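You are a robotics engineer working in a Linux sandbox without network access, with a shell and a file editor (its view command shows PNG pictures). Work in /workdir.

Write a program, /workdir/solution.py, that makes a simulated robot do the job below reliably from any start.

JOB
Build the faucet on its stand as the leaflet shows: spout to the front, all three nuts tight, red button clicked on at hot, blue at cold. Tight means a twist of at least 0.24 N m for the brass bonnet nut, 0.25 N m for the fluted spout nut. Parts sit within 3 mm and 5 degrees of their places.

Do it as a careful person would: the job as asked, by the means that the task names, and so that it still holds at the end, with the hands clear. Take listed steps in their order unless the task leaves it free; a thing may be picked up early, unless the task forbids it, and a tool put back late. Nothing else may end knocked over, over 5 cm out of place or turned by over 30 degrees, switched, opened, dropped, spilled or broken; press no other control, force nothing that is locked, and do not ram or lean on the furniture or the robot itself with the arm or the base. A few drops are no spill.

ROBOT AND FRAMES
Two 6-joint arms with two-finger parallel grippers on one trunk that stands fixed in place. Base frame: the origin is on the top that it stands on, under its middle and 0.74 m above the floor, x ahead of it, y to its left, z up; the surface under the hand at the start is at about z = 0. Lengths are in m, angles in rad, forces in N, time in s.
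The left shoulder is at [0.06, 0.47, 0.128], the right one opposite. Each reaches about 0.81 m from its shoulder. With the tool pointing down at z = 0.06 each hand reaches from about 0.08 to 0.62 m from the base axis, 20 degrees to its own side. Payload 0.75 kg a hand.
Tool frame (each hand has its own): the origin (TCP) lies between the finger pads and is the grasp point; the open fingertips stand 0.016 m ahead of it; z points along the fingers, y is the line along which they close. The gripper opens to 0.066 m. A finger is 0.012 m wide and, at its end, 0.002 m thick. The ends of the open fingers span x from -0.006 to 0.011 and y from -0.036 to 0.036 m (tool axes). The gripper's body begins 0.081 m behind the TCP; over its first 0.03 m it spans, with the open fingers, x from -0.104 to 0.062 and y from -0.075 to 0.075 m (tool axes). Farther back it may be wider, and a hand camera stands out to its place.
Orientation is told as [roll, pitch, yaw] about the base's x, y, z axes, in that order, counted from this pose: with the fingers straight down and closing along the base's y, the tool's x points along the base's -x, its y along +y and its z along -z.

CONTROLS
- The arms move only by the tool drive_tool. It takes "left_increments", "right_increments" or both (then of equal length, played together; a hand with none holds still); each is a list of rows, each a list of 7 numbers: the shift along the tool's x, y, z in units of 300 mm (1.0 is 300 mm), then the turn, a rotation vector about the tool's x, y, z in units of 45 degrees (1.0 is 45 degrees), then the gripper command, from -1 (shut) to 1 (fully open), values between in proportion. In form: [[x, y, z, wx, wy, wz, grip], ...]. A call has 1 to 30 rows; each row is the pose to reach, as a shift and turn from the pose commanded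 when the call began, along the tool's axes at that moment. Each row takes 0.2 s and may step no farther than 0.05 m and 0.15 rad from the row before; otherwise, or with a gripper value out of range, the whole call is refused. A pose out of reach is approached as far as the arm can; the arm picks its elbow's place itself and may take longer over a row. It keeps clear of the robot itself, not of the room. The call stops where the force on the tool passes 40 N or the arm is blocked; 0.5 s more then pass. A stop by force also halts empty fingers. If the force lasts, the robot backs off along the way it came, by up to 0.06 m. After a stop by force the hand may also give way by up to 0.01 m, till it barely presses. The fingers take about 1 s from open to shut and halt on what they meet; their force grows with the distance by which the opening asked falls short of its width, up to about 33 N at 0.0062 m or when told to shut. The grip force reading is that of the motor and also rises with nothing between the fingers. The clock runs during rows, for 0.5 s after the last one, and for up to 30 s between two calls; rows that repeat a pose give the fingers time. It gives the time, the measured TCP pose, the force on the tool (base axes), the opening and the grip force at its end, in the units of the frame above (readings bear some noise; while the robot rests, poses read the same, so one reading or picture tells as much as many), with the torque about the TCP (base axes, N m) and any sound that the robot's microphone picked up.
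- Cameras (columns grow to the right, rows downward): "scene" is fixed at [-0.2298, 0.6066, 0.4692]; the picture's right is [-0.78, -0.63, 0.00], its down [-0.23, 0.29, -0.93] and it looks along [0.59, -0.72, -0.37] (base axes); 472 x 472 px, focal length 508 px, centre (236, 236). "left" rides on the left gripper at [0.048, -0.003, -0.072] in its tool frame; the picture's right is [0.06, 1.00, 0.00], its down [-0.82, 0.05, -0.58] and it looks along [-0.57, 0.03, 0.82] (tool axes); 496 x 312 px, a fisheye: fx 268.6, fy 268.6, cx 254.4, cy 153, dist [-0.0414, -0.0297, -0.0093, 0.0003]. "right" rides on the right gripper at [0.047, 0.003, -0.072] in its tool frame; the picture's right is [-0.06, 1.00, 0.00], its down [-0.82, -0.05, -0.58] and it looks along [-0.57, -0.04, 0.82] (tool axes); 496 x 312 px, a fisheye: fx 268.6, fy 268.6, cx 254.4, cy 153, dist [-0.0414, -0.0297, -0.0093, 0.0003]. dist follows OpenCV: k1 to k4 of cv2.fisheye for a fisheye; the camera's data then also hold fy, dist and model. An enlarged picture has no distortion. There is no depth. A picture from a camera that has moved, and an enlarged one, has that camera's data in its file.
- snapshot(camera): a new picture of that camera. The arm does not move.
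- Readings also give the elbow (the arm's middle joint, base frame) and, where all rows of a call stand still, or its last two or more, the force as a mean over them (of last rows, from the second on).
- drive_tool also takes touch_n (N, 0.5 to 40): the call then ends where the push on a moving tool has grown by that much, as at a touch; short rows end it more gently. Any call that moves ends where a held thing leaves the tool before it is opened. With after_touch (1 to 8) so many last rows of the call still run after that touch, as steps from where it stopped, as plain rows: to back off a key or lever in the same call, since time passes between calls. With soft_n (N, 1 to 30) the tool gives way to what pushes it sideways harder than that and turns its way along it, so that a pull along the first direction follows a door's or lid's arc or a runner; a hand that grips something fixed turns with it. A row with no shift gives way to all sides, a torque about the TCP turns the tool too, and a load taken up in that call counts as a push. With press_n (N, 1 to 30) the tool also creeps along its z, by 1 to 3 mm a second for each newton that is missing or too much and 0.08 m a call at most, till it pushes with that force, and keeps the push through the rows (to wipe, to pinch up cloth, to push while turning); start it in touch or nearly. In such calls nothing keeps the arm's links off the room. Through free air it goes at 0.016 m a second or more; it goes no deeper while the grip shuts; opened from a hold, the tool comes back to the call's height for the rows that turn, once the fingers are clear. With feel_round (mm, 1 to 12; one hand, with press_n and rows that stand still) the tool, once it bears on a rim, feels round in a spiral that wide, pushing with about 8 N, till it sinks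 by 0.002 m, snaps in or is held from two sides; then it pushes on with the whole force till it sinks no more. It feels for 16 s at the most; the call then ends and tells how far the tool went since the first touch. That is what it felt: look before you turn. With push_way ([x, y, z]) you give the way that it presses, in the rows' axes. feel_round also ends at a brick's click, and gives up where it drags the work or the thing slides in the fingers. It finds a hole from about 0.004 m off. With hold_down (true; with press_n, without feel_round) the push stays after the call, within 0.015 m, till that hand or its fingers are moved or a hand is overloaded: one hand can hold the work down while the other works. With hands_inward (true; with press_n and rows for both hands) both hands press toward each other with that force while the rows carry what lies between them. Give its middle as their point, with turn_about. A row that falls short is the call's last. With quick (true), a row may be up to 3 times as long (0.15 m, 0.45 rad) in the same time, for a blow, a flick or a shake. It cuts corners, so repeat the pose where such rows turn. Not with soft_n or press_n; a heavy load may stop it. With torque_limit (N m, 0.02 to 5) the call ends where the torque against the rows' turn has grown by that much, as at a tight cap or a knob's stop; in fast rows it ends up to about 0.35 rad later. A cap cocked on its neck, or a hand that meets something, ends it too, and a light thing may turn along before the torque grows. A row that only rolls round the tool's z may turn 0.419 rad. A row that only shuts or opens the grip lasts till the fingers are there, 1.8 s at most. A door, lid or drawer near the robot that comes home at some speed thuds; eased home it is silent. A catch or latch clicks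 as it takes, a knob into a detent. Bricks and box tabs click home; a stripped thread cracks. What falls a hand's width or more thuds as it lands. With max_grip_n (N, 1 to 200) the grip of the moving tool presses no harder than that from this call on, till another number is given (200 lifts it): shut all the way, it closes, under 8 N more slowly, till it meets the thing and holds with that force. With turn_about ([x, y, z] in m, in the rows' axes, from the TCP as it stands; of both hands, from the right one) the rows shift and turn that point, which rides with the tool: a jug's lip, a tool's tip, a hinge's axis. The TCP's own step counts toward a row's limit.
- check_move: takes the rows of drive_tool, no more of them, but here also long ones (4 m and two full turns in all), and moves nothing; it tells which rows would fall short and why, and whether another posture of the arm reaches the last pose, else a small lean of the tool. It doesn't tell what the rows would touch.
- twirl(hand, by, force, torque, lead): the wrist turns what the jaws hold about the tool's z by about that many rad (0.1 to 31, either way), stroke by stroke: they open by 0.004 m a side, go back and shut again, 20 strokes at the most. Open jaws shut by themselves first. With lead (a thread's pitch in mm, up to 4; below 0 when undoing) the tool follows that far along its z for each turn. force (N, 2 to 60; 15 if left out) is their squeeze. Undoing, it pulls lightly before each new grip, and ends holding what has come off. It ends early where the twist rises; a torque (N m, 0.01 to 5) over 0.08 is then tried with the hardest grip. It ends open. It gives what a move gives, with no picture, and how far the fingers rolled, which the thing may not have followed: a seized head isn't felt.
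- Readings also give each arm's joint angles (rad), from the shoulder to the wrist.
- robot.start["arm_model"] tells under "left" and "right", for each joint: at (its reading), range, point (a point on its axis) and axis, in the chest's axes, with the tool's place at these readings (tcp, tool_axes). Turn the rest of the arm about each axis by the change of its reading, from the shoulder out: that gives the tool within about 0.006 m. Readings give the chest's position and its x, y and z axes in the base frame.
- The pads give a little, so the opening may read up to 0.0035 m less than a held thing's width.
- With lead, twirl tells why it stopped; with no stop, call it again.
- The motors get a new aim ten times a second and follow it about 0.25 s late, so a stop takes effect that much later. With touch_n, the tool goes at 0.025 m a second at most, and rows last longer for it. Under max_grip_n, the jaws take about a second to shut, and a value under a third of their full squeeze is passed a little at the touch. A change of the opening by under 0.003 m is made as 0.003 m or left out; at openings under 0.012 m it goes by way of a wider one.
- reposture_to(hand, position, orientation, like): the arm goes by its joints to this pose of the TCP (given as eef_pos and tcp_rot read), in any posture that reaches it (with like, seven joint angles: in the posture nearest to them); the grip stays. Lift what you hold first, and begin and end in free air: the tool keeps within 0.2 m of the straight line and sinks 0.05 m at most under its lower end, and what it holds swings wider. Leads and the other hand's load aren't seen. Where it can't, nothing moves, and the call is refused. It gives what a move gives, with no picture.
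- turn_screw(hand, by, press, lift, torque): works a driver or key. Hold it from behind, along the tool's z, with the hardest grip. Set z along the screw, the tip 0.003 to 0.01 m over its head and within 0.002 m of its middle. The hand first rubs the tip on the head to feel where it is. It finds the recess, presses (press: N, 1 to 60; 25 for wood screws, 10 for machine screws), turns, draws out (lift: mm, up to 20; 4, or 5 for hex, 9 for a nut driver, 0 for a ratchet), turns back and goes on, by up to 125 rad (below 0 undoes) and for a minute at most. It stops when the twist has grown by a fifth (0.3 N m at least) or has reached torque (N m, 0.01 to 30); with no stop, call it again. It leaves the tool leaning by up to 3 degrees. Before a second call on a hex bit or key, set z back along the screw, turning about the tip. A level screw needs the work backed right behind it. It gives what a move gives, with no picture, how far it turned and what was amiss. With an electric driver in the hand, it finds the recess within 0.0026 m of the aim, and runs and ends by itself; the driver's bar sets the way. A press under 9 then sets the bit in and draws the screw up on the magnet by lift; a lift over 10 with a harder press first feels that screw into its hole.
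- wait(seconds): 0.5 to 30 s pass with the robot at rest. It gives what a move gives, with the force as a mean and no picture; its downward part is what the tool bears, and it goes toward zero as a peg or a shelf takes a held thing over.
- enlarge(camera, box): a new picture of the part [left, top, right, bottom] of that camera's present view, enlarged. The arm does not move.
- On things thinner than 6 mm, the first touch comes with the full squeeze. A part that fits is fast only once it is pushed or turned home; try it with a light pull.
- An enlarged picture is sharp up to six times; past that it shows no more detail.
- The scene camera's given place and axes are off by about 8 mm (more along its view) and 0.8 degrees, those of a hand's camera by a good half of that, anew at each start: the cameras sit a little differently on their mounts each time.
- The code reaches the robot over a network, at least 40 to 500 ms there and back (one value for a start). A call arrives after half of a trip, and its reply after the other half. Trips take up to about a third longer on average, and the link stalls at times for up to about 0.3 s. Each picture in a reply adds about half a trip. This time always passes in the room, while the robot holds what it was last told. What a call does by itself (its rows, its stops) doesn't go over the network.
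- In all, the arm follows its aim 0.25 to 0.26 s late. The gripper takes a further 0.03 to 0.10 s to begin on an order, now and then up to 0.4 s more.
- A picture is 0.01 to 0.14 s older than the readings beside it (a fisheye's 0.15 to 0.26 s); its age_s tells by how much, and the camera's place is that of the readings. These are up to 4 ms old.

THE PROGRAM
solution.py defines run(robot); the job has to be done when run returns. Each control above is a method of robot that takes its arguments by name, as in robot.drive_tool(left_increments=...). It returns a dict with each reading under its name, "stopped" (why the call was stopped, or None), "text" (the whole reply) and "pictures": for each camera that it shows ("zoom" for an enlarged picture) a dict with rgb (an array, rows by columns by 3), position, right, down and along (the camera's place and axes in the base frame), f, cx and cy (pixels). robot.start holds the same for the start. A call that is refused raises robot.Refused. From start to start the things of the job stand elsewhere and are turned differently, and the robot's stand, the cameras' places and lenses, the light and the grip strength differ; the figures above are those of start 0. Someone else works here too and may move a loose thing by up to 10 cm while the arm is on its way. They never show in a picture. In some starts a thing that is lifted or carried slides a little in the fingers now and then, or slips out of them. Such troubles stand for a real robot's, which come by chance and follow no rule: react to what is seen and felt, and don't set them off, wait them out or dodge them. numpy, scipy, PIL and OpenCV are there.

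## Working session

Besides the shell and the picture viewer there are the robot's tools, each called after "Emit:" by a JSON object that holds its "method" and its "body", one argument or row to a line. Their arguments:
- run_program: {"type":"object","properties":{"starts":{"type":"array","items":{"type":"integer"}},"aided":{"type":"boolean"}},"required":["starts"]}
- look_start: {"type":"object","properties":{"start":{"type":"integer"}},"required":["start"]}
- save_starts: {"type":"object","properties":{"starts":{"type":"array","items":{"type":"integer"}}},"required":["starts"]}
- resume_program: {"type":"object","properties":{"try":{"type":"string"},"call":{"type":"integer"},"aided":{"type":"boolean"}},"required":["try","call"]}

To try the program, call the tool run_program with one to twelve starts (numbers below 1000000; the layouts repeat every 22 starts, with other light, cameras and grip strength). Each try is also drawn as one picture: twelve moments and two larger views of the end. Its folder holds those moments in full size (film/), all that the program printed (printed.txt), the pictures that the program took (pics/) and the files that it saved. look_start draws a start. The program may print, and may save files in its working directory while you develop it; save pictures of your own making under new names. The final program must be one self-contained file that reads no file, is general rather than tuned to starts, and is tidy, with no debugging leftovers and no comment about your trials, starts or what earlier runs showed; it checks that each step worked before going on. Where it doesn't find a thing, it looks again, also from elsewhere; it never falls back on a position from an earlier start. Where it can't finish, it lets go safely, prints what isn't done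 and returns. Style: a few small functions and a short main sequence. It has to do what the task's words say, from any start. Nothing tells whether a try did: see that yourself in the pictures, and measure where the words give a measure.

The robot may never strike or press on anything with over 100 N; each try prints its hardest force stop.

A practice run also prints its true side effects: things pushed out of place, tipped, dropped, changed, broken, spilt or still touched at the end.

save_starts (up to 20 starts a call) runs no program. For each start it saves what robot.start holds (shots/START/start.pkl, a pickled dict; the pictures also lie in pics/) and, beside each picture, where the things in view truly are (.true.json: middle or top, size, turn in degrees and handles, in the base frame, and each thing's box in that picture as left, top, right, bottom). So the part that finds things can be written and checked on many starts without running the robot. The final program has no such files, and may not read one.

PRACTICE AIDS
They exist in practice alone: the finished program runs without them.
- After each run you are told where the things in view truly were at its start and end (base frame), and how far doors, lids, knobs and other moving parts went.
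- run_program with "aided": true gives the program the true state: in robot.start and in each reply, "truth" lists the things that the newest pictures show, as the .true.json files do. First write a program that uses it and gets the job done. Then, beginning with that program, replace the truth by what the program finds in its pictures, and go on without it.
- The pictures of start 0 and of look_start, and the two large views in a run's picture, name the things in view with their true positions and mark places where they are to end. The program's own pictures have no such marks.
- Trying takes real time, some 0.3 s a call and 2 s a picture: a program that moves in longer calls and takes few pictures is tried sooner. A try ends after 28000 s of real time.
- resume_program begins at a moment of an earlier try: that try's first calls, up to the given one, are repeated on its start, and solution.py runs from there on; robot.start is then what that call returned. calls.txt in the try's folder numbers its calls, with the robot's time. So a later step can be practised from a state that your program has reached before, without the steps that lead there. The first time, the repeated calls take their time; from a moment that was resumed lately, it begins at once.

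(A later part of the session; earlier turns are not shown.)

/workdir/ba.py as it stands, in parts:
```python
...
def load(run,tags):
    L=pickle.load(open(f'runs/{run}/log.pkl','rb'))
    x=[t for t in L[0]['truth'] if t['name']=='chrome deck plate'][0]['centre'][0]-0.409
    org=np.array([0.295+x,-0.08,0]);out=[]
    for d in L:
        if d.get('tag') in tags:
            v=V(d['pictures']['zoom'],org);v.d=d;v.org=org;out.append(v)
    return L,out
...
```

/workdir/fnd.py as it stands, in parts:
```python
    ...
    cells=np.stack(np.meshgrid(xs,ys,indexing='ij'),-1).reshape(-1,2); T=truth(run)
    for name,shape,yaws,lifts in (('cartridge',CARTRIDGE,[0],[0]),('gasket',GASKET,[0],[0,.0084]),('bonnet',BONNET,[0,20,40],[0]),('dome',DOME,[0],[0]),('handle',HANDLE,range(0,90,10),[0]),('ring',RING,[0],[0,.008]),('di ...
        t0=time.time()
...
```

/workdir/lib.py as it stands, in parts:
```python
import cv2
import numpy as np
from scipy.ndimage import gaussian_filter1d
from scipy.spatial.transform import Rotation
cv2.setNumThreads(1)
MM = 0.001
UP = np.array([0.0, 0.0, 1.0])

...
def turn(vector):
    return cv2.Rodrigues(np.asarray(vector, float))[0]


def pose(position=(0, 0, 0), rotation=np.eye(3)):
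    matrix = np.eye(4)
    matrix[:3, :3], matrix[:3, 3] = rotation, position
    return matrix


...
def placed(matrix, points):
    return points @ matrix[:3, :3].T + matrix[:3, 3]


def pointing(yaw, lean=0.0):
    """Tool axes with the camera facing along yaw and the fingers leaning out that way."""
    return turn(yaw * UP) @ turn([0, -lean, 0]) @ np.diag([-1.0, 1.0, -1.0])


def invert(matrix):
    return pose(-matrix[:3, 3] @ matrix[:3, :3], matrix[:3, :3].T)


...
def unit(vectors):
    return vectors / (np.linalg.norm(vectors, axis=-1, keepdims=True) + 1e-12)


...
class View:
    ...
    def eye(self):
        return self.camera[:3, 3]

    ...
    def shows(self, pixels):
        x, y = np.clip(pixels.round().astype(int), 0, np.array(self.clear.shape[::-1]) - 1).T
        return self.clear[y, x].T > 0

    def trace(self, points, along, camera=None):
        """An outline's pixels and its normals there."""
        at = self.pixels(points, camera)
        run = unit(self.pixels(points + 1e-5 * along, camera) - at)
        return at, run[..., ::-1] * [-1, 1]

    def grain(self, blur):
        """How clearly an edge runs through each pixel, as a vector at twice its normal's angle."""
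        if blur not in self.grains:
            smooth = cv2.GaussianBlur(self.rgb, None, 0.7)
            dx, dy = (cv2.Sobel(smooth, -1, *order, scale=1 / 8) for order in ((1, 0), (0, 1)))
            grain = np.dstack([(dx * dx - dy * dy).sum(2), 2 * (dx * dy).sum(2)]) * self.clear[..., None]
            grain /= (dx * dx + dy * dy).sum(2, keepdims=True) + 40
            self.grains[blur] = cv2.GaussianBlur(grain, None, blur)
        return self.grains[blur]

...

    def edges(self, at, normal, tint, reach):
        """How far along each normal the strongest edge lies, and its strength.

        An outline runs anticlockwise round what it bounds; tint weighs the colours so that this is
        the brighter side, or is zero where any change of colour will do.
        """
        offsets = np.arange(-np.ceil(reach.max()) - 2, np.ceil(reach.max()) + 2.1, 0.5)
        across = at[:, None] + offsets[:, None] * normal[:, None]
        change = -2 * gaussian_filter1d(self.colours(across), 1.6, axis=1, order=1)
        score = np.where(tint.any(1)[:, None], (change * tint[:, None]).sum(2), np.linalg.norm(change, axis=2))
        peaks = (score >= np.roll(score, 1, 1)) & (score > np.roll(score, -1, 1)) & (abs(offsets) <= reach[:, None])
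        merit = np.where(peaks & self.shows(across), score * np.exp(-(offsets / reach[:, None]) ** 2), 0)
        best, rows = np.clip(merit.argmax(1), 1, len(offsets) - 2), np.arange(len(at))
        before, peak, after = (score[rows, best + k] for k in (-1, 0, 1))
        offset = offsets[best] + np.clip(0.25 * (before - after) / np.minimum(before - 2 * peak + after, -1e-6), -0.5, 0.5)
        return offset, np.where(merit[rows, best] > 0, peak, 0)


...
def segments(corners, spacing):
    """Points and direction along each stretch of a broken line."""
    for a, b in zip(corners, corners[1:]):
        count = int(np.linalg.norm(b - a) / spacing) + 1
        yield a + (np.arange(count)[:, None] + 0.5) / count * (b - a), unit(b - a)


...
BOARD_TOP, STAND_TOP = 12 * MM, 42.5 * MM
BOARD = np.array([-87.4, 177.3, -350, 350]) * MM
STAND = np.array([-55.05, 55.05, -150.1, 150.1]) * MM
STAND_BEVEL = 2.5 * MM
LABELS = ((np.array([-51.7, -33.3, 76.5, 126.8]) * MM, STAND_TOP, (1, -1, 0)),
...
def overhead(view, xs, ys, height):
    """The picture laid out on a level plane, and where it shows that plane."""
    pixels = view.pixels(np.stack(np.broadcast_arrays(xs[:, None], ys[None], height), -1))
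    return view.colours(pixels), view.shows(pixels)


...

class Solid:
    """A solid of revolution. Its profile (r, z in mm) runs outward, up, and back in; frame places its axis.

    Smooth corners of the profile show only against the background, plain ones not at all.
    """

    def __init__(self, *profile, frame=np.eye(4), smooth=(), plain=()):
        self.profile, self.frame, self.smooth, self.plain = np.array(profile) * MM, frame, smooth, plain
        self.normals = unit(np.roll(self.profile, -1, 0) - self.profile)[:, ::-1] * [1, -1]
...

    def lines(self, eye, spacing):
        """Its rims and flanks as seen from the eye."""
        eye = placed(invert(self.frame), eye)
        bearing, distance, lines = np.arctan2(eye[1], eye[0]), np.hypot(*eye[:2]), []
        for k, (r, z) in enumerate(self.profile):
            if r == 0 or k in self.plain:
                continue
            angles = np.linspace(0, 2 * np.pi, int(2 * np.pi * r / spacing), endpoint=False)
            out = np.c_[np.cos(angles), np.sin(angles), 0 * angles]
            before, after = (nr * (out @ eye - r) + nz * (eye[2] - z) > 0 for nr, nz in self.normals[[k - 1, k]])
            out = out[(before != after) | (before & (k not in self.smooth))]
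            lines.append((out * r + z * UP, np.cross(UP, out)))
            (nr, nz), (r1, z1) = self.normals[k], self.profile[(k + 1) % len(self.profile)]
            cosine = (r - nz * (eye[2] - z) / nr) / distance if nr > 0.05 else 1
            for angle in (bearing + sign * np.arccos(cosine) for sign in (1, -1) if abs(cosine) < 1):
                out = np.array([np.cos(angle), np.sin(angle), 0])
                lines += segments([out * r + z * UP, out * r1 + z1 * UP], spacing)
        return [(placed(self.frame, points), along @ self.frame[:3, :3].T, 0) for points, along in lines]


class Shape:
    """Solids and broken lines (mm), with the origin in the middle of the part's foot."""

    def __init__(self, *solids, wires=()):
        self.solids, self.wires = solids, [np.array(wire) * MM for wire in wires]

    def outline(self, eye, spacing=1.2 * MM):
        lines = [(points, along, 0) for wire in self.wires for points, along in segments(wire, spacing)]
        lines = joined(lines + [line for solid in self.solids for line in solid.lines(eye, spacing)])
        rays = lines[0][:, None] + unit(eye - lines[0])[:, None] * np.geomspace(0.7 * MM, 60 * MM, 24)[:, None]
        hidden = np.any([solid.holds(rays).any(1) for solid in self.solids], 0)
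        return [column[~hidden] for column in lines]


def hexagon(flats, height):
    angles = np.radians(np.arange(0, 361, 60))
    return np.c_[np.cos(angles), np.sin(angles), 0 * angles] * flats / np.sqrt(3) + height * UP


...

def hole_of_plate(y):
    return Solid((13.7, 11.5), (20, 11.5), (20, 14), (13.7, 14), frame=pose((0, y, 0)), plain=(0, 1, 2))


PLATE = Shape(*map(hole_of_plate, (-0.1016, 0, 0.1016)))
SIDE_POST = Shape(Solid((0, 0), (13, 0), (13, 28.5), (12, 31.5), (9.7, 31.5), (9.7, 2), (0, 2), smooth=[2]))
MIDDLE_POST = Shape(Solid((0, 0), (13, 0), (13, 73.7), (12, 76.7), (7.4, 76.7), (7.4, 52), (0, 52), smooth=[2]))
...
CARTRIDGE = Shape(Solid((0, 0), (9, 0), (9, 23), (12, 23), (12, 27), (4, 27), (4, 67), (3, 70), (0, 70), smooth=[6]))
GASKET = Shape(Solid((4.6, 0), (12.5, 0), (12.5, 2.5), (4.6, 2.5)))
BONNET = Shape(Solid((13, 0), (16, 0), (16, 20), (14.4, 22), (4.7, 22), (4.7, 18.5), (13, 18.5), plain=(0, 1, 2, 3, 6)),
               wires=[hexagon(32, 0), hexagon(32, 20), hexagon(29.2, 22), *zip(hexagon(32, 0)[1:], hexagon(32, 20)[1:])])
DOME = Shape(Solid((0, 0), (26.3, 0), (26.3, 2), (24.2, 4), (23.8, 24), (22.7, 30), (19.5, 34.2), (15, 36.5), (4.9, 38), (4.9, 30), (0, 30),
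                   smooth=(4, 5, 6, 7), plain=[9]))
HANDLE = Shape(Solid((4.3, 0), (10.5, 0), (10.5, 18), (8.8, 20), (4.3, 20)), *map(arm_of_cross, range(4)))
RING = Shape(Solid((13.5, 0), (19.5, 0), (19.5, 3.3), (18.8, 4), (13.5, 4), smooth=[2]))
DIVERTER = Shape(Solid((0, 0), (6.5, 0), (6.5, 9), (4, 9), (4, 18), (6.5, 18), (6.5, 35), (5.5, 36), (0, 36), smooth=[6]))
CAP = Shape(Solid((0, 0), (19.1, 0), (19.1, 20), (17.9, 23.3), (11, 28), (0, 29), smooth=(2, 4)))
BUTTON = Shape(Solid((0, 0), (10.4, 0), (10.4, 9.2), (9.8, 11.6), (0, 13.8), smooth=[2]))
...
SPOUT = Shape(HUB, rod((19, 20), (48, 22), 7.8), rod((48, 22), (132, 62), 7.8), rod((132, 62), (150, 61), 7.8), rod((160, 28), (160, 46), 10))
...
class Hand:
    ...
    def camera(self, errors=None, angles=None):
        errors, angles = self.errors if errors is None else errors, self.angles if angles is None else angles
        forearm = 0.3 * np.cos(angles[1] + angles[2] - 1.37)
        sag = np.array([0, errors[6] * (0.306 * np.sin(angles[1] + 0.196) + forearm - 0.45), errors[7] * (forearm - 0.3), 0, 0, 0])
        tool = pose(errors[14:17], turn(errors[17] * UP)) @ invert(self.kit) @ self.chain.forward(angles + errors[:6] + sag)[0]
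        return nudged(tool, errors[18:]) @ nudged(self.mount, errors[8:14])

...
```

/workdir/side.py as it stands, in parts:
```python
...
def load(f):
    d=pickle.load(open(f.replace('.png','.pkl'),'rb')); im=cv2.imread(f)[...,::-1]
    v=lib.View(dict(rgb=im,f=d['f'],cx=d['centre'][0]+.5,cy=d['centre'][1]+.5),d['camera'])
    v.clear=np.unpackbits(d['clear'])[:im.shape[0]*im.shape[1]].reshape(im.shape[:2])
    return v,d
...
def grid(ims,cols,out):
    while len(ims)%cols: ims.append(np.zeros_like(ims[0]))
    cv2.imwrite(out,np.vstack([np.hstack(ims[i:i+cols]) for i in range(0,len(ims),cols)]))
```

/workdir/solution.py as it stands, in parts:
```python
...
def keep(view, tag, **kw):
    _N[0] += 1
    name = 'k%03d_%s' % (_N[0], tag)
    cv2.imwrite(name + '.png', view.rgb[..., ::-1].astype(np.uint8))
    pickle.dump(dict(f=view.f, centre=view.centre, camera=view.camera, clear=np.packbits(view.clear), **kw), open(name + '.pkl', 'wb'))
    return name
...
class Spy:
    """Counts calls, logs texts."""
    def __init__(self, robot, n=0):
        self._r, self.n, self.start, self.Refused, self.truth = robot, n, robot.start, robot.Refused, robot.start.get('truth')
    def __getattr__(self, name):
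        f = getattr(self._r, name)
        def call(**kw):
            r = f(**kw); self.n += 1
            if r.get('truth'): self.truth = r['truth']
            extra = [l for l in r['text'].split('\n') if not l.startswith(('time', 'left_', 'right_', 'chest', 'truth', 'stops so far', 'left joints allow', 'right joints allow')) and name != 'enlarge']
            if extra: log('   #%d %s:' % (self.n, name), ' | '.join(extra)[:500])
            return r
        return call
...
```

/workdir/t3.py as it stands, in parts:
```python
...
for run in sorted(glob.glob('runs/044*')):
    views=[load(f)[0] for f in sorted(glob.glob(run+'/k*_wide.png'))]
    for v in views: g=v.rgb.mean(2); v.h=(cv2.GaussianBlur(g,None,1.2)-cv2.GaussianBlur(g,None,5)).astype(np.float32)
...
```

```bash
cd /workdir; python3 - <<'E'
s=open('src/a_geometry.py').read()
s=s.replace('''import cv2
import numpy as np
''','''"""Builds the faucet on its stand with two arms, guided by the hand cameras and by touch."""
from dataclasses import dataclass, replace
from functools import lru_cache

import cv2
import numpy as np
''')
s=s.replace('''def invert(matrix):''','''def upright(x, y, z, yaw=0.0):
    return pose((x, y, z), turn(yaw * UP))


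def bearing(vector):
    return np.arctan2(vector[1], vector[0])


def tilt(matrix):
    """The angle between a pose's z axis and the vertical."""
    return np.arccos(np.clip(matrix[2, 2], -1, 1))


def lattice(reach, step, *axes):
    """Shifts along the axes, up to reach either way."""
    ticks = np.arange(-round(reach / step), round(reach / step) + 1) * step
    return np.stack(np.meshgrid(*[ticks] * len(axes)), -1).reshape(-1, len(axes)) @ np.array(axes, float)


def invert(matrix):''')
s=s.replace("MM = 0.001\nUP = np.array([0.0, 0.0, 1.0])","MM, DEGREE = 0.001, np.pi / 180\nBACK, LEFT, UP = np.eye(3)")
a=s.index("            self.grains[blur] = cv2.GaussianBlur(grain, None, blur)"); b=s.index("    def edges(")
s=s[:a]+'''            self.grains[blur] = np.dstack([cv2.GaussianBlur(grain, None, blur), self.clear])
        return self.grains[blur]

    def agreement(self, points, along, shifts, slack):
        """For each shift of an outline: how much of it runs along edges (within about slack), and how much is in view."""
        middle, axes = shifts.mean(0), self.camera[:3, :3]
        _, normal = self.trace(points + middle, along)
        a, b = (shifts @ axes).astype(np.float32), ((points - self.eye) @ axes).astype(np.float32)
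        scale = np.float32(self.f) / np.maximum(a[:, 2:] + b[:, 2], np.float32(MM))
        x, y = ((a[:, k:k + 1] + b[:, k]) * scale + np.float32(self.centre[k]) for k in (0, 1))
        blur = max(0.6, round(2 * slack * float(scale.mean())) / 2)
        weights = np.zeros((len(points), 3, 2), np.float32)
        weights[:, 0, 0], weights[:, 1, 0], weights[:, 2, 1] = normal[:, 0] ** 2 - normal[:, 1] ** 2, 2 * normal.prod(1), 1
        grain = cv2.remap(self.grain(blur), x, y, cv2.INTER_LINEAR)
        return (grain.reshape(len(shifts), -1) @ weights.reshape(-1, 2)).T / len(points)

'''+s[b:]
open('src/a_geometry.py','w').write(s)

s=open('src/b_shapes.py').read()
s=s.replace('''        bearing, distance, lines = np.arctan2(eye[1], eye[0]), np.hypot(*eye[:2]), []''','''        distance, lines = max(np.hypot(*eye[:2]), MM), []''').replace("(bearing + sign","(bearing(eye) + sign")
s=s.replace('''            angles = np.linspace(0, 2 * np.pi, int(2 * np.pi * r / spacing), endpoint=False)
            out = np.c_[np.cos(angles), np.sin(angles), 0 * angles]
''','''            out = circle(1, 0, int(2 * np.pi * r / spacing))
''')
s=s.replace('''class Solid:''','''def circle(radius, height, count=6):
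    angles = np.arange(count) * 2 * np.pi / count
    return np.c_[radius * np.cos(angles), radius * np.sin(angles), np.full(count, height)]


class Solid:''')
s=s.replace('''    def lines(self, eye, spacing):''','''    def skin(self):
        """Points all over its surface."""
        profile = np.vstack([self.profile, *(points for points, _ in segments(self.profile, 3 * MM))])
        return placed(self.frame, np.vstack([circle(r, z, int(r / (0.4 * MM)) + 1) for r, z in profile]))

    def lines(self, eye, spacing):''')
s=s.replace('''    """Solids and broken lines (mm), with the origin in the middle of the part's foot."""

    def __init__(self, *solids, wires=()):
        self.solids, self.wires = solids, [np.array(wire) * MM for wire in wires]
''','''    """Solids, broken lines and unseen bulk (mm), with the origin in the middle of the part's foot."""

    def __init__(self, *solids, wires=(), bulk=()):
        self.solids, self.wires = solids, [np.array(wire) * MM for wire in wires]
        self.cloud = np.vstack([*(solid.skin() for solid in solids), *self.wires, np.reshape(bulk, (-1, 3)) * MM])
''')
s=s.replace('''def hexagon(flats''','''@lru_cache(None)
def rough_outline(shape, direction):
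    return shape.outline(0.25 * unit(np.array(direction)), 2.2 * MM)[:2]


def hexagon(flats''')
s=s.replace('''    angles = np.radians(np.arange(0, 361, 60))
    return np.c_[np.cos(angles), np.sin(angles), 0 * angles] * flats / np.sqrt(3) + height * UP
''','''    return circle(flats / np.sqrt(3), height)[np.arange(7) % 6]
''')
s=s.replace("PLATE = Shape(*map(hole_of_plate, (-0.1016, 0, 0.1016)))","""PLATE = Shape(*map(hole_of_plate, (HOT, MIDDLE, COLD)),
              bulk=[(x, y, z) for x in range(-28, 29, 2) for y in range(-130, 131, 2) for z in (0, 14) if np.hypot(x, max(abs(y) - 102, 0)) <= 28])""")
s=s.replace("def hole_of_plate(y):","def hole_of_plate(y):")
open('src/b_shapes.py','w').write(s)
s=open('src/a_geometry.py').read()
s=s.replace("STAND_BEVEL =","HOT, MIDDLE, COLD = 101.6 * MM, 0.0, -101.6 * MM\nSTAND_BEVEL =")
open('src/a_geometry.py','w').write(s)
E
cat > src/d_parts.py <<'E'


# ---------------------------------------------------------------- the kinds of part
# A colour is a list of ranges of log(R/G), log(B/G) and log(G), in hundredths, against the board's wood.

CHROME = [((-32, 10, -150), (12, 46, 90))]
BRASS = [((-12, -150, -90), (30, -22, 90)), ((-26, 12, 10), (0, 42, 90))]
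WHITE = [((-28, 8, 5), (0, 42, 90))]
BLACK = [((-32, -8, -250), (16, 55, -72))]
BRICK = [((34, -6, -85), (72, 26, -15))]
GREEN = [((-110, -35, -100), (-45, 18, 45))]
RED = [((74, 12, -170), (160, 62, -40))]
BLUE = [((-110, 68, -110), (-46, 150, 10))]


@dataclass(frozen=True, eq=False)
class Grip:
    """How the fingers hold a part (mm and degrees, in the part's frame)."""
    low: float
    approach: float
    width: float
    release: float
    shut: float = 0
    along: float = 0
    spins: tuple = tuple(range(0, 360, 15))
    pitches: tuple = (0, 4, -4, 8, -8, 12, -12, 17, -17, 22, -22)

    def tool(self, spin, pitch):
        """The tool's pose, with the fingertips' lower corner at the height low."""
        axes = pointing(spin * DEGREE, pitch * DEGREE)
        height = self.low + 4 * np.cos(pitch * DEGREE) + 5.5 * abs(np.sin(pitch * DEGREE))
        return pose((np.array([self.along, 0, height]) - axes @ [1.9, 0, 12]) * MM, axes)


@dataclass(frozen=True, eq=False)
class Kind:
    """A kind of part: how it looks, how it may lie about, and how it is held for fitting and for carrying."""
    name: str
    shape: Shape
    colour: list
    spots: np.ndarray
    clarity: float
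    grip: Grip
    count: int = 1
    rests: tuple = (np.eye(4),)
    carry: Grip = None


def rests(yaws=(0,), pitch=0, height=0):
    """Poses in which a part may rest on a level top."""
    return tuple(pose(height * MM * UP, turn(yaw * DEGREE * UP) @ turn(pitch * DEGREE * LEFT)) for yaw in yaws)


deck_plate = Kind('deck plate', PLATE, CHROME, np.array([(x, y, 14) for x in (-8, 8) for y in (-70, -30, 30, 70)]), 0.3,
                  Grip(1.5, 66, 55, 66, spins=(90, 270)), rests=rests(np.arange(0, 180, 1.5)))
seal_ring = Kind('seal ring', RING, BLACK, circle(16.5, 4, 8), 0.3, Grip(2, 13, 20.7, 16, shut=26, pitches=(0, 4, -4)), 2,
                 rests() + rests(height=8), Grip(-1, 52, 17, 48))
red_button = Kind('red button', BUTTON, RED, circle(4, 12), 0.35, Grip(3, 33, 19.6, 33))
blue_button = replace(red_button, name='blue button', colour=BLUE)
gasket = Kind('gasket', GASKET, BRICK, circle(8.5, 2.5), 0.3, Grip(-2, 37, 24, 36), 2, rests() + rests(height=8.4))
diverter = Kind('diverter', DIVERTER, GREEN, np.outer([21, 25, 29, 33], UP), 0.15, Grip(24, 27, 11.5, 24),
                rests=rests() + rests(range(0, 360, 10), 90, 6.5))
cartridge = Kind('cartridge', CARTRIDGE, WHITE, circle(8, 25), 0.25, Grip(28.5, 24, 7, 22), 2,
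                 rests() + rests(range(0, 360, 6), 84, 9) + rests(range(0, 360, 6), 100, 16))
bonnet_nut = Kind('bonnet nut', BONNET, BRASS, circle(10, 22), 0.25, Grip(6, 46, 31, 46, spins=tuple(range(0, 360, 60))), 2,
                  rests(range(0, 60, 10)))
dome = Kind('dome', DOME, CHROME, circle(13, 36), 0.35, Grip(10, 64, 49, 62), 2)
handle = Kind('handle', HANDLE, CHROME, np.r_[circle(26, 14, 4), circle(17, 13, 4)], 0.18, Grip(5, 30, 23, 30, spins=(45, 135, 225, 315)), 2,
              rests(range(0, 90, 6)))
spout = Kind('spout', SPOUT, CHROME, np.r_[circle(16, 42, 4), [(x, 0, z) for x, z in ((35, 24), (60, 30), (90, 45), (120, 60), (145, 64))]], 0.2,
             Grip(32.5, 54, 39.6, 54, spins=(90, 270), pitches=(0, 4, -4, 8, -8)),
             rests=sum((rests(range(0, 360, 2), pitch, pitch / 3) for pitch in (3, 7, 11, 15)), ()),
             carry=Grip(17, 34, 15, 36, along=55, spins=(0, 180)))
spout_nut = Kind('spout nut', CAP, CHROME, circle(9, 27), 0.28, Grip(8, 52, 37, 50))

# The kinds that are surest to be known come first.
KINDS = (deck_plate, seal_ring, red_button, blue_button, gasket, diverter, cartridge, bonnet_nut, dome, handle, spout, spout_nut)


@dataclass(eq=False)
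class Part:
    kind: Kind
    place: np.ndarray

    def cloud(self):
        return placed(self.place, self.kind.shape.cloud)
E
cat > src/e_scene.py <<'E'


# ---------------------------------------------------------------- the bench

CELL = 2 * MM
XS, YS = np.arange(-0.26, 0.3, CELL), np.arange(-0.52, 0.52, CELL)
X, Y = np.meshgrid(XS, YS, indexing='ij')
ON_BOARD, ON_STAND = ((x0 < X) & (X < x1) & (y0 < Y) & (Y < y1) for x0, x1, y0, y1 in (BOARD, STAND))
FLOOR = np.where(ON_STAND, STAND_TOP, ON_BOARD * BOARD_TOP)
LEAFLET = np.maximum(X - BOARD[1] - 3 * MM, 0) * 1.75 * (abs(Y) < 0.27)
POSTS = np.vstack([shape.cloud + [0, y, STAND_TOP] for shape, y in ((SIDE_POST, HOT), (MIDDLE_POST, MIDDLE), (SIDE_POST, COLD))])
BARE = [((-52, 38, -60), (-26, 65, 25)), ((-9, -12, -50), (10, 12, 30))]


def cells(points):
    return tuple(np.clip(((points[..., k] - ticks[0]) / CELL + 0.5).astype(int), 0, len(ticks) - 1) for k, ticks in enumerate((XS, YS)))


def swollen(image, radius):
    size = 2 * round(radius / CELL) + 1
    return cv2.dilate(image.astype(np.float32), cv2.getStructuringElement(cv2.MORPH_ELLIPSE, (size, size)))


def relief(points):
    """A height map of points."""
    heights = np.zeros(X.shape)
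    np.maximum.at(heights, cells(points), points[:, 2])
    return cv2.morphologyEx(heights, cv2.MORPH_CLOSE, np.ones((3, 3), np.uint8))


def tones(view):
    """The picture's colours against that of the board."""
    rgb, shown = overhead(view, np.arange(*BOARD[:2], 8 * MM), np.arange(*BOARD[2:], 8 * MM), BOARD_TOP)
    wood = rgb[shown & (rgb[..., 0] > 1.3 * rgb[..., 2])]
    ratio = (cv2.GaussianBlur(view.rgb, None, 0.7) + 5) / (np.median(wood, 0) + 5 if len(wood) else 150)
    return (np.log(ratio) @ [[100, 0, 0], [-100, -100, 100], [0, 100, 0]]).astype(np.float32)


def coloured(tone, colour):
    return np.any([cv2.inRange(tone, low, high) for low, high in colour], 0)


class Survey:
    """Several wide views of the bench, searched together."""

    def __init__(self, views):
        self.views, self.tones = views, [tones(view) for view in views]
        self.near = [np.hypot(X - view.eye[0], Y - view.eye[1]) < 0.34 for view in views]

    def gathered(self, images, heights):
        """For each cell: the sum of the views' images at that height over it, and how many views show it."""
        total = np.zeros((*X.shape, 2))
        for view, near, image in zip(self.views, self.near, images):
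            pixels = view.pixels(np.c_[X[near], Y[near], heights[near]])
            x, y = np.clip(pixels + 0.5, 0, np.array(image.shape[::-1]) - 1).astype(int).T
            total[near] += np.c_[image[y, x], np.ones(len(x))] * view.clear[y, x, None]
        return total[..., 0], total[..., 1]

    def candidates(self, kind, free):
        """For each way that the kind may rest: the cells where the colours allow it."""
        images, shares = [coloured(tone, kind.colour) for tone in self.tones], {}
        for rest in kind.rests:
            share = 0
            for x, y, z in np.round(placed(rest, kind.spots * MM) / [CELL, CELL, 4 * MM]).astype(int):
                if z not in shares:
                    votes, voters = self.gathered(images, FLOOR + z * 4 * MM)
                    shares[z] = (free * votes / (voters + 0.3)).astype(np.float32)
                share = share + np.roll(shares[z], (-x, -y), (0, 1))
            yield rest, np.flatnonzero(free & (share > 0.42 * len(kind.spots)))

    def clarity(self, shape, rest, feet):
        """How clearly the views show the shape's outline, for each of these places of its foot."""
        total, axes = np.zeros((2, len(feet))), rest[:3, :3]
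        tiles = np.floor(feet[:, :2] / 0.07) @ [1, 100]
        for tile in np.unique(tiles):
            chosen = np.flatnonzero(tiles == tile)
            middle = feet[chosen].mean(0)
            for view, near in zip(self.views, self.near):
                if near[cells(middle)] and view.shows(view.pixels(feet[chosen] + 10 * MM * UP)).any():
                    points, along = rough_outline(shape, tuple(np.round(5 * unit(view.eye - middle) @ axes)))
                    total[:, chosen] += view.agreement(points @ axes.T, along @ axes.T, feet[chosen], 1.2 * MM)
        return total[0] / (total[1] + 0.5)

    def find(self, kind, count, free):
        """Up to count parts of a kind; the cells that they take up are struck from free."""
        sightings = []
        for rest, chosen in self.candidates(kind, free & ~(ON_STAND & (len(kind.rests) > 100))):
            if len(chosen):
                feet = np.c_[X.flat[chosen], Y.flat[chosen], FLOOR.flat[chosen]] + rest[:3, 3]
                clarity = self.clarity(kind.shape, rest, feet)
                sightings += [(clarity[k], pose(feet[k], rest[:3, :3])) for k in np.flatnonzero(clarity > kind.clarity)]
        parts = []
        for clarity, place in sorted(sightings, key=lambda sighting: -sighting[0]):
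            if len(parts) <= count and free[cells(placed(place, kind.spots * MM))].all() and free[cells(place[:3, 3])]:  #D
                log('   found', kind.name, '%.2f' % clarity, brief(place), 'SPARE' if len(parts) == count else '')  #D
                if len(parts) == count: break  #D
            if len(parts) < count and free[cells(placed(place, kind.spots * MM))].all() and free[cells(place[:3, 3])]:
                parts.append(Part(kind, place))
                free &= ~footprint(parts[-1], 4 * MM)
        return parts

    def clutter(self):
        """A height map of what else stands about: holders on the board and bulky things beside it."""
        edges, voters = self.gathered([np.hypot(*view.grain(1.0)[..., :2].T).T for view in self.views], FLOOR + 8 * MM)
        inner = ~ON_STAND & (swollen(~ON_BOARD | ON_STAND, 12 * MM) == 0)
        heights = (FLOOR + 14 * MM) * (inner & (edges > 0.3 * (voters + 1)))
        bare, solid = [coloured(tone, BARE) for tone in self.tones], ~ON_BOARD & (LEAFLET == 0)
        for height in np.arange(20, 81, 20) * MM:
            votes, voters = self.gathered(bare, np.full(X.shape, height))
            solid &= (votes == 0) & (voters > 1)
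            heights[solid & (height > 30 * MM)] = height
        return heights


def footprint(part, margin):
    """The cells that a part covers, with its holes and a margin."""
    covered = cv2.morphologyEx(relief(part.cloud() + UP), cv2.MORPH_CLOSE, cv2.getStructuringElement(cv2.MORPH_ELLIPSE, (17, 17)))
    return swollen(covered, margin) > 0


class Room:
    """Tells how far points keep from a height map."""

    def __init__(self, heights):
        self.layers = np.array([swollen(heights, margin * MM) for margin in range(0, 13, 2)])

    def clearance(self, points):
        """In mm, up to 12; below 0 where they hit."""
        return 2 * (self.layers[(slice(None), *cells(points))] < points[:, 2]).all(1).sum() - 2

    def lift(self, points):
        """How far the points must rise to pass over everything near them."""
        return (self.layers[-1][cells(points)] - points[:, 2]).max()
E
cat > dev.py <<'E'


# ---- development aids
import pickle, time, os
np.set_printoptions(precision=2, suppress=True, linewidth=200)
_LOG = open('dev.log', 'w') if __name__ != 'lib' else None
def log(*a):
    print(*a, file=_LOG, flush=True)
_N = [0]
def keep(view, tag, **kw):
    _N[0] += 1
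    name = 'k%03d_%s' % (_N[0], tag.replace(' ', ''))
    cv2.imwrite(name + '.png', view.rgb[..., ::-1].astype(np.uint8))
    pickle.dump(dict(f=view.f, centre=view.centre, camera=view.camera, clear=np.packbits(view.clear), **kw), open(name + '.pkl', 'wb'))
    return name
def mm(step):
    return np.r_[step[:3] * 1000, np.degrees(step[3:])].round(1)
def brief(p):
    return '(%.1f %.1f %.1f y%.0f t%.1f)' % (*p[:3, 3] * 1000, np.degrees(bearing(p[:, 0] if p[2, 2] > 0.5 else p[:, 2])), np.degrees(tilt(p)))
def brieft(p):
    return '(%.1f %.1f %.1f h%.0f l%.0f)' % (*p[:3, 3] * 1000, np.degrees(bearing(-p[:, 0])), 180 - np.degrees(tilt(p)))

class Spy:
    """Counts calls, logs texts."""
    def __init__(self, robot, n=0):
        self._r, self.n, self.start, self.Refused, self.truth = robot, n, robot.start, robot.Refused, robot.start.get('truth')
    def __getattr__(self, name):
        f = getattr(self._r, name)
        def call(**kw):
            r = f(**kw); self.n += 1
            if r.get('truth'): self.truth = r['truth']
            extra = [l for l in r['text'].split('\n') if not l.startswith(('time', 'left_', 'right_', 'chest', 'truth', 'stops so far', 'left joints allow', 'right joints allow')) and name != 'enlarge']
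            if extra: log('   #%d %s:' % (self.n, name), ' | '.join(extra)[:400])
            return r
        return call
def draw(view, shape, place):
    cam = invert(place) @ view.camera
    px = view.pixels(shape.outline(cam[:3, 3])[0], cam)
    im = np.ascontiguousarray(view.rgb.astype(np.uint8)[..., ::-1])
    for p in px[view.shows(px)]: cv2.circle(im, tuple(int(t) for t in np.round(p * 8)), 8, (0, 255, 0), -1, cv2.LINE_AA, 3)
    return im
def keep_fit(view, tag, shape, place, **kw):
    name = keep(view, tag, place=place, **kw); cv2.imwrite('o' + name[1:] + '.jpg', draw(view, shape, place)[::-1, ::-1]); return name[:4]
E
cat > mk.sh <<'E'
#!/bin/bash
# usage: mk.sh [experiment.py]   dev build;  mk.sh final  strips the lines marked #D
cd /workdir; cat src/[a-z]_*.py dev.py > lib.py
if [ "$1" = final ]; then cat src/[a-z]_*.py | grep -v '#D$' > solution.py; else cat lib.py "$@" > solution.py; fi; python3 -m py_compile solution.py
E
cat src/[a-z]_*.py dev.py > lib.py
cat > t2.py <<'E'
from side import *
from lib import *
import glob
ims=[]
for run in sys.argv[1:]:
    run=glob.glob('runs/'+run)[0]; t0=time.time()
    S=Survey([load(f)[0] for f in sorted(glob.glob(run+'/k*_wide.png'))])
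    free=(LEAFLET==0)&(swollen(relief(POSTS),2*MM)==0); parts=[]
    for k in KINDS:
        t=time.time(); parts+=S.find(k,k.count,free); print('%.1fs'%(time.time()-t))
    H=S.clutter(); print(run,len(parts),time.time()-t0)
    im=cv2.applyColorMap(np.clip(H*3000,0,255).astype(np.uint8),cv2.COLORMAP_JET); im[H==0]=60; im[(H==0)&ON_BOARD]=100
    for p in parts: f=footprint(p,0); im[f]=im[f]//2+127
    ims.append(cv2.resize(im[::-1,::-1],None,fx=1.4,fy=1.4))
grid(ims,2,'v/a.png')
E
python3 t2.py 044_start0 044_start2 044_start7 044_start13 | sed 's/   found//' | tr '\n' '|' | sed 's/runs/\nruns/g'
```

```text
 deck plate 0.55 (120.0 0.0 12.0 y0 t0.0) |12.8s| seal ring 0.65 (150.0 -246.0 20.0 y0 t0.0) | seal ring 0.64 (150.0 -316.0 20.0 y0 t0.0) |0.4s| red button 0.64 (92.0 266.0 12.0 y0 t0.0) |0.1s| blue button 0.72 (92.0 200.0 12.0 y0 t0.0) |0.1s| gasket 0.59 (-44.0 252.0 20.4 y0 t0.0) | gasket 0.58 (-44.0 -252.0 20.4 y0 t0.0) |0.2s| diverter 0.40 (96.0 -250.0 12.0 y0 t0.0) |0.6s| cartridge 0.43 (-44.0 -196.0 12.0 y0 t0.0) | cartridge 0.42 (-44.0 194.0 12.0 y0 t0.0) |5.9s| bonnet nut 0.47 (-38.0 326.0 12.0 y10 t0.0) | bonnet nut 0.46 (-38.0 -316.0 12.0 y0 t0.0) |0.6s| dome 0.55 (26.0 208.0 12.0 y0 t0.0) | dome 0.51 (28.0 -208.0 12.0 y0 t0.0) |0.5s| handle 0.32 (40.0 298.0 12.0 y0 t0.0) | handle 0.32 (40.0 -298.0 12.0 y0 t0.0) |4.8s| spout 0.44 (148.0 170.0 13.0 y90 t3.0) | spout 0.25 (160.0 138.0 17.0 y-92 t15.0) SPARE|79.3s| spout nut 0.38 (110.0 -180.0 12.0 y0 t0.0) |0.4s|
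runs/044_start0 18 106.48996877670288| deck plate 0.54 (120.0 0.0 12.0 y0 t0.0) |8.6s| seal ring 0.67 (150.0 -246.0 20.0 y0 t0.0) | seal ring 0.61 (150.0 -316.0 20.0 y0 t0.0) |0.2s| red button 0.64 (92.0 266.0 12.0 y0 t0.0) |0.1s| blue button 0.71 (92.0 200.0 12.0 y0 t0.0) |0.1s| gasket 0.60 (-44.0 -252.0 20.4 y0 t0.0) | gasket 0.57 (-44.0 252.0 20.4 y0 t0.0) |0.2s| diverter 0.30 (192.0 -320.0 0.0 y0 t0.0) |0.5s| cartridge 0.46 (-44.0 -196.0 12.0 y0 t0.0) | cartridge 0.45 (-44.0 194.0 12.0 y0 t0.0) |5.3s| bonnet nut 0.48 (-38.0 -316.0 12.0 y0 t0.0) | bonnet nut 0.48 (-42.0 322.0 12.0 y10 t0.0) |0.6s| dome 0.52 (26.0 208.0 12.0 y0 t0.0) | dome 0.52 (26.0 -210.0 12.0 y0 t0.0) |0.4s| handle 0.35 (-112.0 218.0 0.0 y42 t0.0) | handle 0.32 (46.0 -324.0 12.0 y66 t0.0) |3.6s| spout 0.44 (150.0 170.0 14.3 y88 t7.0) | spout 0.24 (160.0 -136.0 17.0 y92 t15.0) SPARE|28.3s| spout nut 0.43 (110.0 -180.0 12.0 y0 t0.0) |0.2s|
runs/044_start2 18 48.786999225616455| deck plate 0.54 (120.0 0.0 12.0 y0 t0.0) |8.2s| seal ring 0.64 (150.0 -316.0 20.0 y0 t0.0) | seal ring 0.64 (150.0 -246.0 20.0 y0 t0.0) |0.2s| red button 0.64 (92.0 266.0 12.0 y0 t0.0) |0.1s| blue button 0.68 (76.0 230.0 12.0 y0 t0.0) |0.1s| gasket 0.58 (-44.0 -252.0 20.4 y0 t0.0) | gasket 0.58 (-44.0 252.0 20.4 y0 t0.0) |0.2s| diverter 0.29 (194.0 -318.0 0.0 y0 t0.0) |0.5s| cartridge 0.48 (94.0 170.0 12.0 y0 t0.0) | cartridge 0.46 (-16.0 -198.0 12.0 y0 t0.0) |5.4s| bonnet nut 0.51 (-18.0 302.0 12.0 y20 t0.0) | bonnet nut 0.44 (-38.0 -316.0 12.0 y0 t0.0) |0.4s| dome 0.52 (28.0 208.0 12.0 y0 t0.0) | dome 0.50 (44.0 -216.0 12.0 y0 t0.0) |0.4s| handle 0.40 (40.0 388.0 0.0 y42 t0.0) | handle 0.33 (66.0 -316.0 12.0 y36 t0.0) |3.8s| spout 0.46 (150.0 172.0 13.0 y90 t3.0) | spout 0.24 (154.0 -140.0 17.0 y90 t15.0) SPARE|36.8s| spout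 nut 0.38 (110.0 -180.0 12.0 y0 t0.0) |0.3s|
runs/044_start7 18 56.92765831947327| deck plate 0.54 (120.0 0.0 12.0 y0 t0.0) | deck plate 0.31 (148.0 -314.0 12.0 y160 t0.0) SPARE|12.4s| seal ring 0.64 (150.0 -246.0 20.0 y0 t0.0) | seal ring 0.62 (152.0 -316.0 20.0 y0 t0.0) |0.3s| red button 0.63 (92.0 266.0 12.0 y0 t0.0) |0.1s| blue button 0.68 (94.0 220.0 12.0 y0 t0.0) |0.1s| gasket 0.56 (-44.0 -252.0 20.4 y0 t0.0) | gasket 0.55 (-44.0 252.0 20.4 y0 t0.0) |0.2s| diverter 0.32 (150.0 -286.0 18.5 y150 t90.0) |0.5s| cartridge 0.44 (-44.0 196.0 12.0 y0 t0.0) | cartridge 0.44 (-44.0 -196.0 12.0 y0 t0.0) |5.4s| bonnet nut 0.44 (-38.0 -316.0 12.0 y0 t0.0) | bonnet nut 0.43 (-56.0 322.0 12.0 y10 t0.0) |0.5s| dome 0.51 (26.0 208.0 12.0 y0 t0.0) | dome 0.44 (26.0 -208.0 12.0 y0 t0.0) |0.4s| handle 0.33 (-102.0 250.0 0.0 y6 t0.0) | handle 0.29 (40.0 -298.0 12.0 y0 t0.0) |4.3s| spout 0.44 (150.0 172.0 13.0 y90 t3.0) | spout 0.22 (162.0 134.0 17.0 y-92 t15.0) SPARE|91.8s| spout nut 0.36 (110.0 -180.0 12.0 y0 t0.0) |0.3s|
runs/044_start13 18 116.96344518661499|
```

View /workdir/v/a.png

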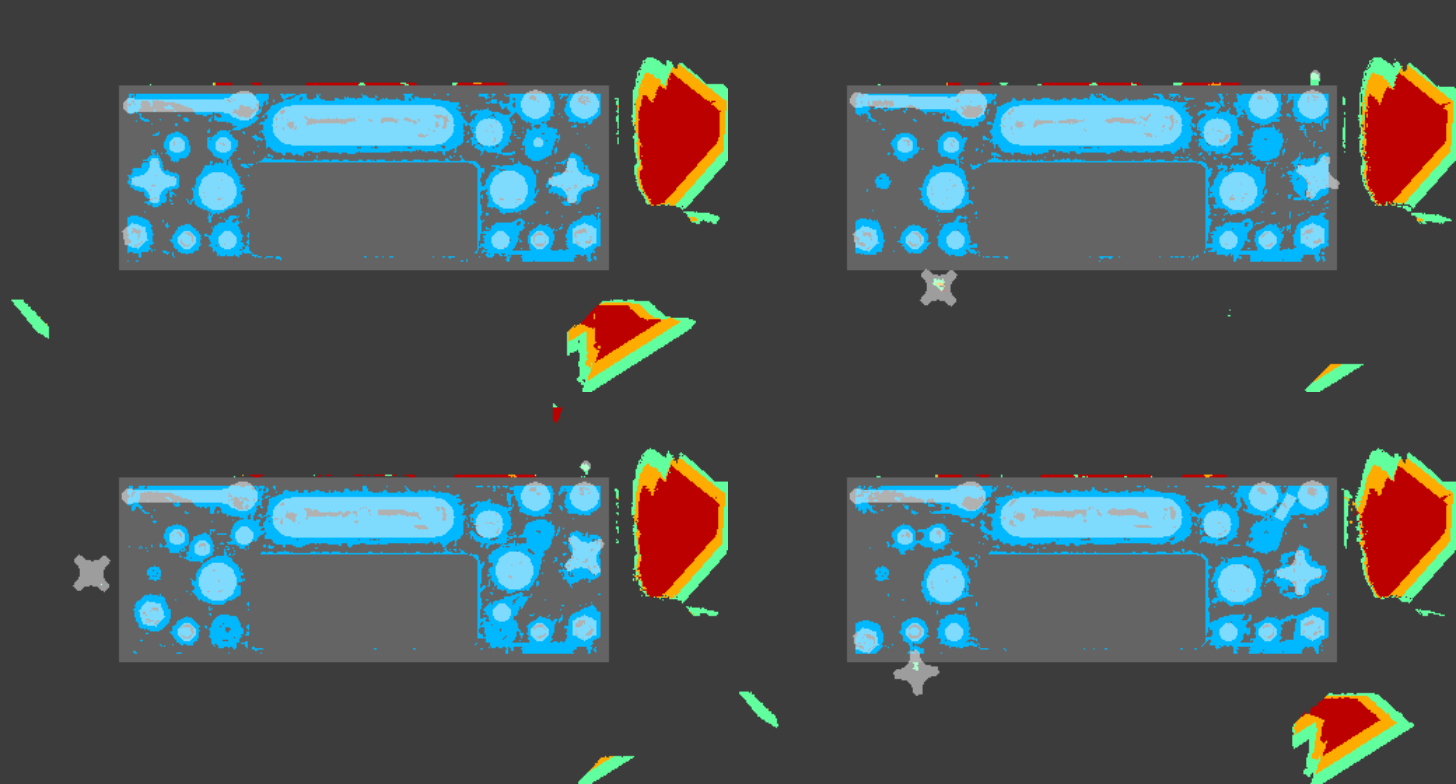

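```bash
cd /workdir; python3 - <<'E'
s=open('src/e_scene.py').read()
a=s.index("    def candidates(");b=s.index("    def clarity(")
s=s[:a]+'''    def candidates(self, kind, rests, free):
        """The likeliest ways for the kind to rest, each with the cells where the colours allow it."""
        images, shares, options = [coloured(tone, kind.colour) for tone in self.tones], {}, []
        for rest in rests:
            share = 0
            for x, y, z in np.round(placed(rest, kind.spots * MM) / [CELL, CELL, 4 * MM]).astype(int):
                if z not in shares:
                    votes, voters = self.gathered(images, FLOOR + z * 4 * MM)
                    votes = (votes / (voters + 0.3)).astype(np.float32)
                    shares[z] = free * (votes - cv2.blur(votes, (45, 45)) / 2)
                share = share + np.roll(shares[z], (-x, -y), (0, 1)) / len(kind.spots)
            options.append(((share * free).max(), rest, np.flatnonzero(free & (share > 0.33))))
        return [(rest, chosen) for _, rest, chosen in sorted(options, key=lambda option: -option[0])[:60] if len(chosen)]

'''+s[b:]
a=s.index("    def find(");b=s.index("def footprint(")
s=s[:a]+'''    def find(self, kind, rests, count, free):
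        """Up to count parts of a kind; the cells that they take up are struck from free."""
        sightings, parts = [], []
        for rest, chosen in self.candidates(kind, rests, free & ~(ON_STAND & (len(rests) > 100))):
            feet = np.c_[X.flat[chosen], Y.flat[chosen], FLOOR.flat[chosen]] + rest[:3, 3]
            clarity = self.clarity(kind.shape, rest, feet)
            sightings += [(clarity[k], pose(feet[k], rest[:3, :3])) for k in np.flatnonzero(clarity > kind.clarity)]
        for clarity, place in sorted(sightings, key=lambda sighting: -sighting[0]):
            if len(parts) <= count and free[cells(placed(place, kind.spots * MM))].all():  #D
                log('   found', kind.name, '%.2f' % clarity, brief(place), 'SPARE' if len(parts) == count else '')  #D
                if len(parts) == count: break  #D
            if len(parts) < count and free[cells(placed(place, kind.spots * MM))].all():
                parts.append(Part(kind, place))
                free &= ~footprint(parts[-1], 4 * MM)
        return parts

    def clutter(self):
        """A height map of all that shows on the board, such as holders, and of bulky things beside it."""
        edges, voters = self.gathered([np.hypot(*view.grain(1.0)[..., :2].T).T for view in self.views], FLOOR + 8 * MM)
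        low = binary_fill_holes(cv2.medianBlur((edges > 0.3 * (voters + 1)).astype(np.uint8) & ~swollen(~ON_BOARD | ON_STAND, 6 * MM).astype(bool), 3) & ~ON_STAND)
        heights = (BOARD_TOP + 16 * MM) * (swollen(~low, 4 * MM) == 0) * ~ON_STAND
        bare, solid = [coloured(tone, BARE) for tone in self.tones], ~ON_BOARD & (LEAFLET == 0)
        for height in (40 * MM, 60 * MM, 80 * MM):
            votes, voters = self.gathered(bare, np.full(X.shape, height))
            solid &= (votes == 0) & (voters > 1)
            heights[swollen(swollen(~solid, 14 * MM) == 0, 14 * MM) > 0] = height
        return heights


'''+s[b:]
open('src/e_scene.py','w').write(s)
s=open('src/a_geometry.py').read().replace("import gaussian_filter1d","import binary_fill_holes, gaussian_filter1d"); open('src/a_geometry.py','w').write(s)
s=open('src/d_parts.py').read()
s=s.replace("(-32, 10, -150)","(-32, 10, -90)").replace("    carry: Grip = None\n","    carry: Grip = None\n    falls: tuple = ()\n")
s=s.replace("rests() + rests(range(0, 360, 6), 84, 9) + rests(range(0, 360, 6), 100, 16))","falls=rests(range(0, 360, 6), 92, 12))")
open('src/d_parts.py','w').write(s)
E
cat src/[a-z]_*.py dev.py > lib.py; sed -i 's/S.find(k,k.count/S.find(k,k.rests,k.count/' t2.py
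python3 t2.py 044_start0 044_start2 044_start7 044_start13 | sed 's/   found//; s/ (.*)//' | tr '\n' '|' | sed 's/runs/\nruns/g'
```

```text
 deck plate 0.55 |3.9s| seal ring 0.65 | seal ring 0.64 |0.4s| red button 0.64 |0.1s| blue button 0.72 |0.1s| gasket 0.59 | gasket 0.58 |0.2s| diverter 0.39 |0.6s| cartridge 0.43 | cartridge 0.42 |0.3s| bonnet nut 0.47 | bonnet nut 0.46 |0.6s| dome 0.55 | dome 0.51 |0.4s| handle 0.32 | handle 0.32 |3.0s| spout 0.44 | spout 0.21 SPARE|5.2s| spout nut 0.38 |0.3s|
runs/044_start0 18 15.824778318405151| deck plate 0.48 |3.6s| seal ring 0.67 | seal ring 0.61 |0.2s| red button 0.65 |0.1s| blue button 0.71 |0.1s| gasket 0.60 | gasket 0.57 |0.2s| diverter 0.30 |0.5s| cartridge 0.46 | cartridge 0.45 |0.2s| bonnet nut 0.48 | bonnet nut 0.48 |0.6s| dome 0.52 | dome 0.52 |0.3s| handle 0.35 | handle 0.32 |2.4s| spout 0.44 |5.4s| spout nut 0.43 |0.2s|
runs/044_start2 18 14.531446933746338| deck plate 0.37 |3.8s| seal ring 0.64 | seal ring 0.64 |0.2s| red button 0.64 |0.1s| blue button 0.68 |0.1s| gasket 0.58 | gasket 0.58 |0.2s| diverter 0.29 |0.5s| cartridge 0.48 | cartridge 0.45 |0.2s| bonnet nut 0.51 | bonnet nut 0.44 |0.5s| dome 0.52 | dome 0.50 |0.3s| handle 0.40 | handle 0.33 |2.3s| spout 0.46 | spout 0.23 SPARE|5.7s| spout nut 0.38 |0.2s|
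runs/044_start7 18 14.757677793502808| deck plate 0.46 |3.7s| seal ring 0.64 | seal ring 0.62 |0.3s| red button 0.63 |0.1s| blue button 0.68 |0.1s| gasket 0.57 | gasket 0.55 |0.2s| diverter 0.32 |0.5s| cartridge 0.44 | cartridge 0.44 |0.2s| bonnet nut 0.44 | bonnet nut 0.43 |0.5s| dome 0.50 | dome 0.44 |0.3s| handle 0.33 | handle 0.29 |2.4s| spout 0.44 | spout 0.21 SPARE|5.1s| spout nut 0.36 |0.2s|
runs/044_start13 18 14.137839317321777|
```

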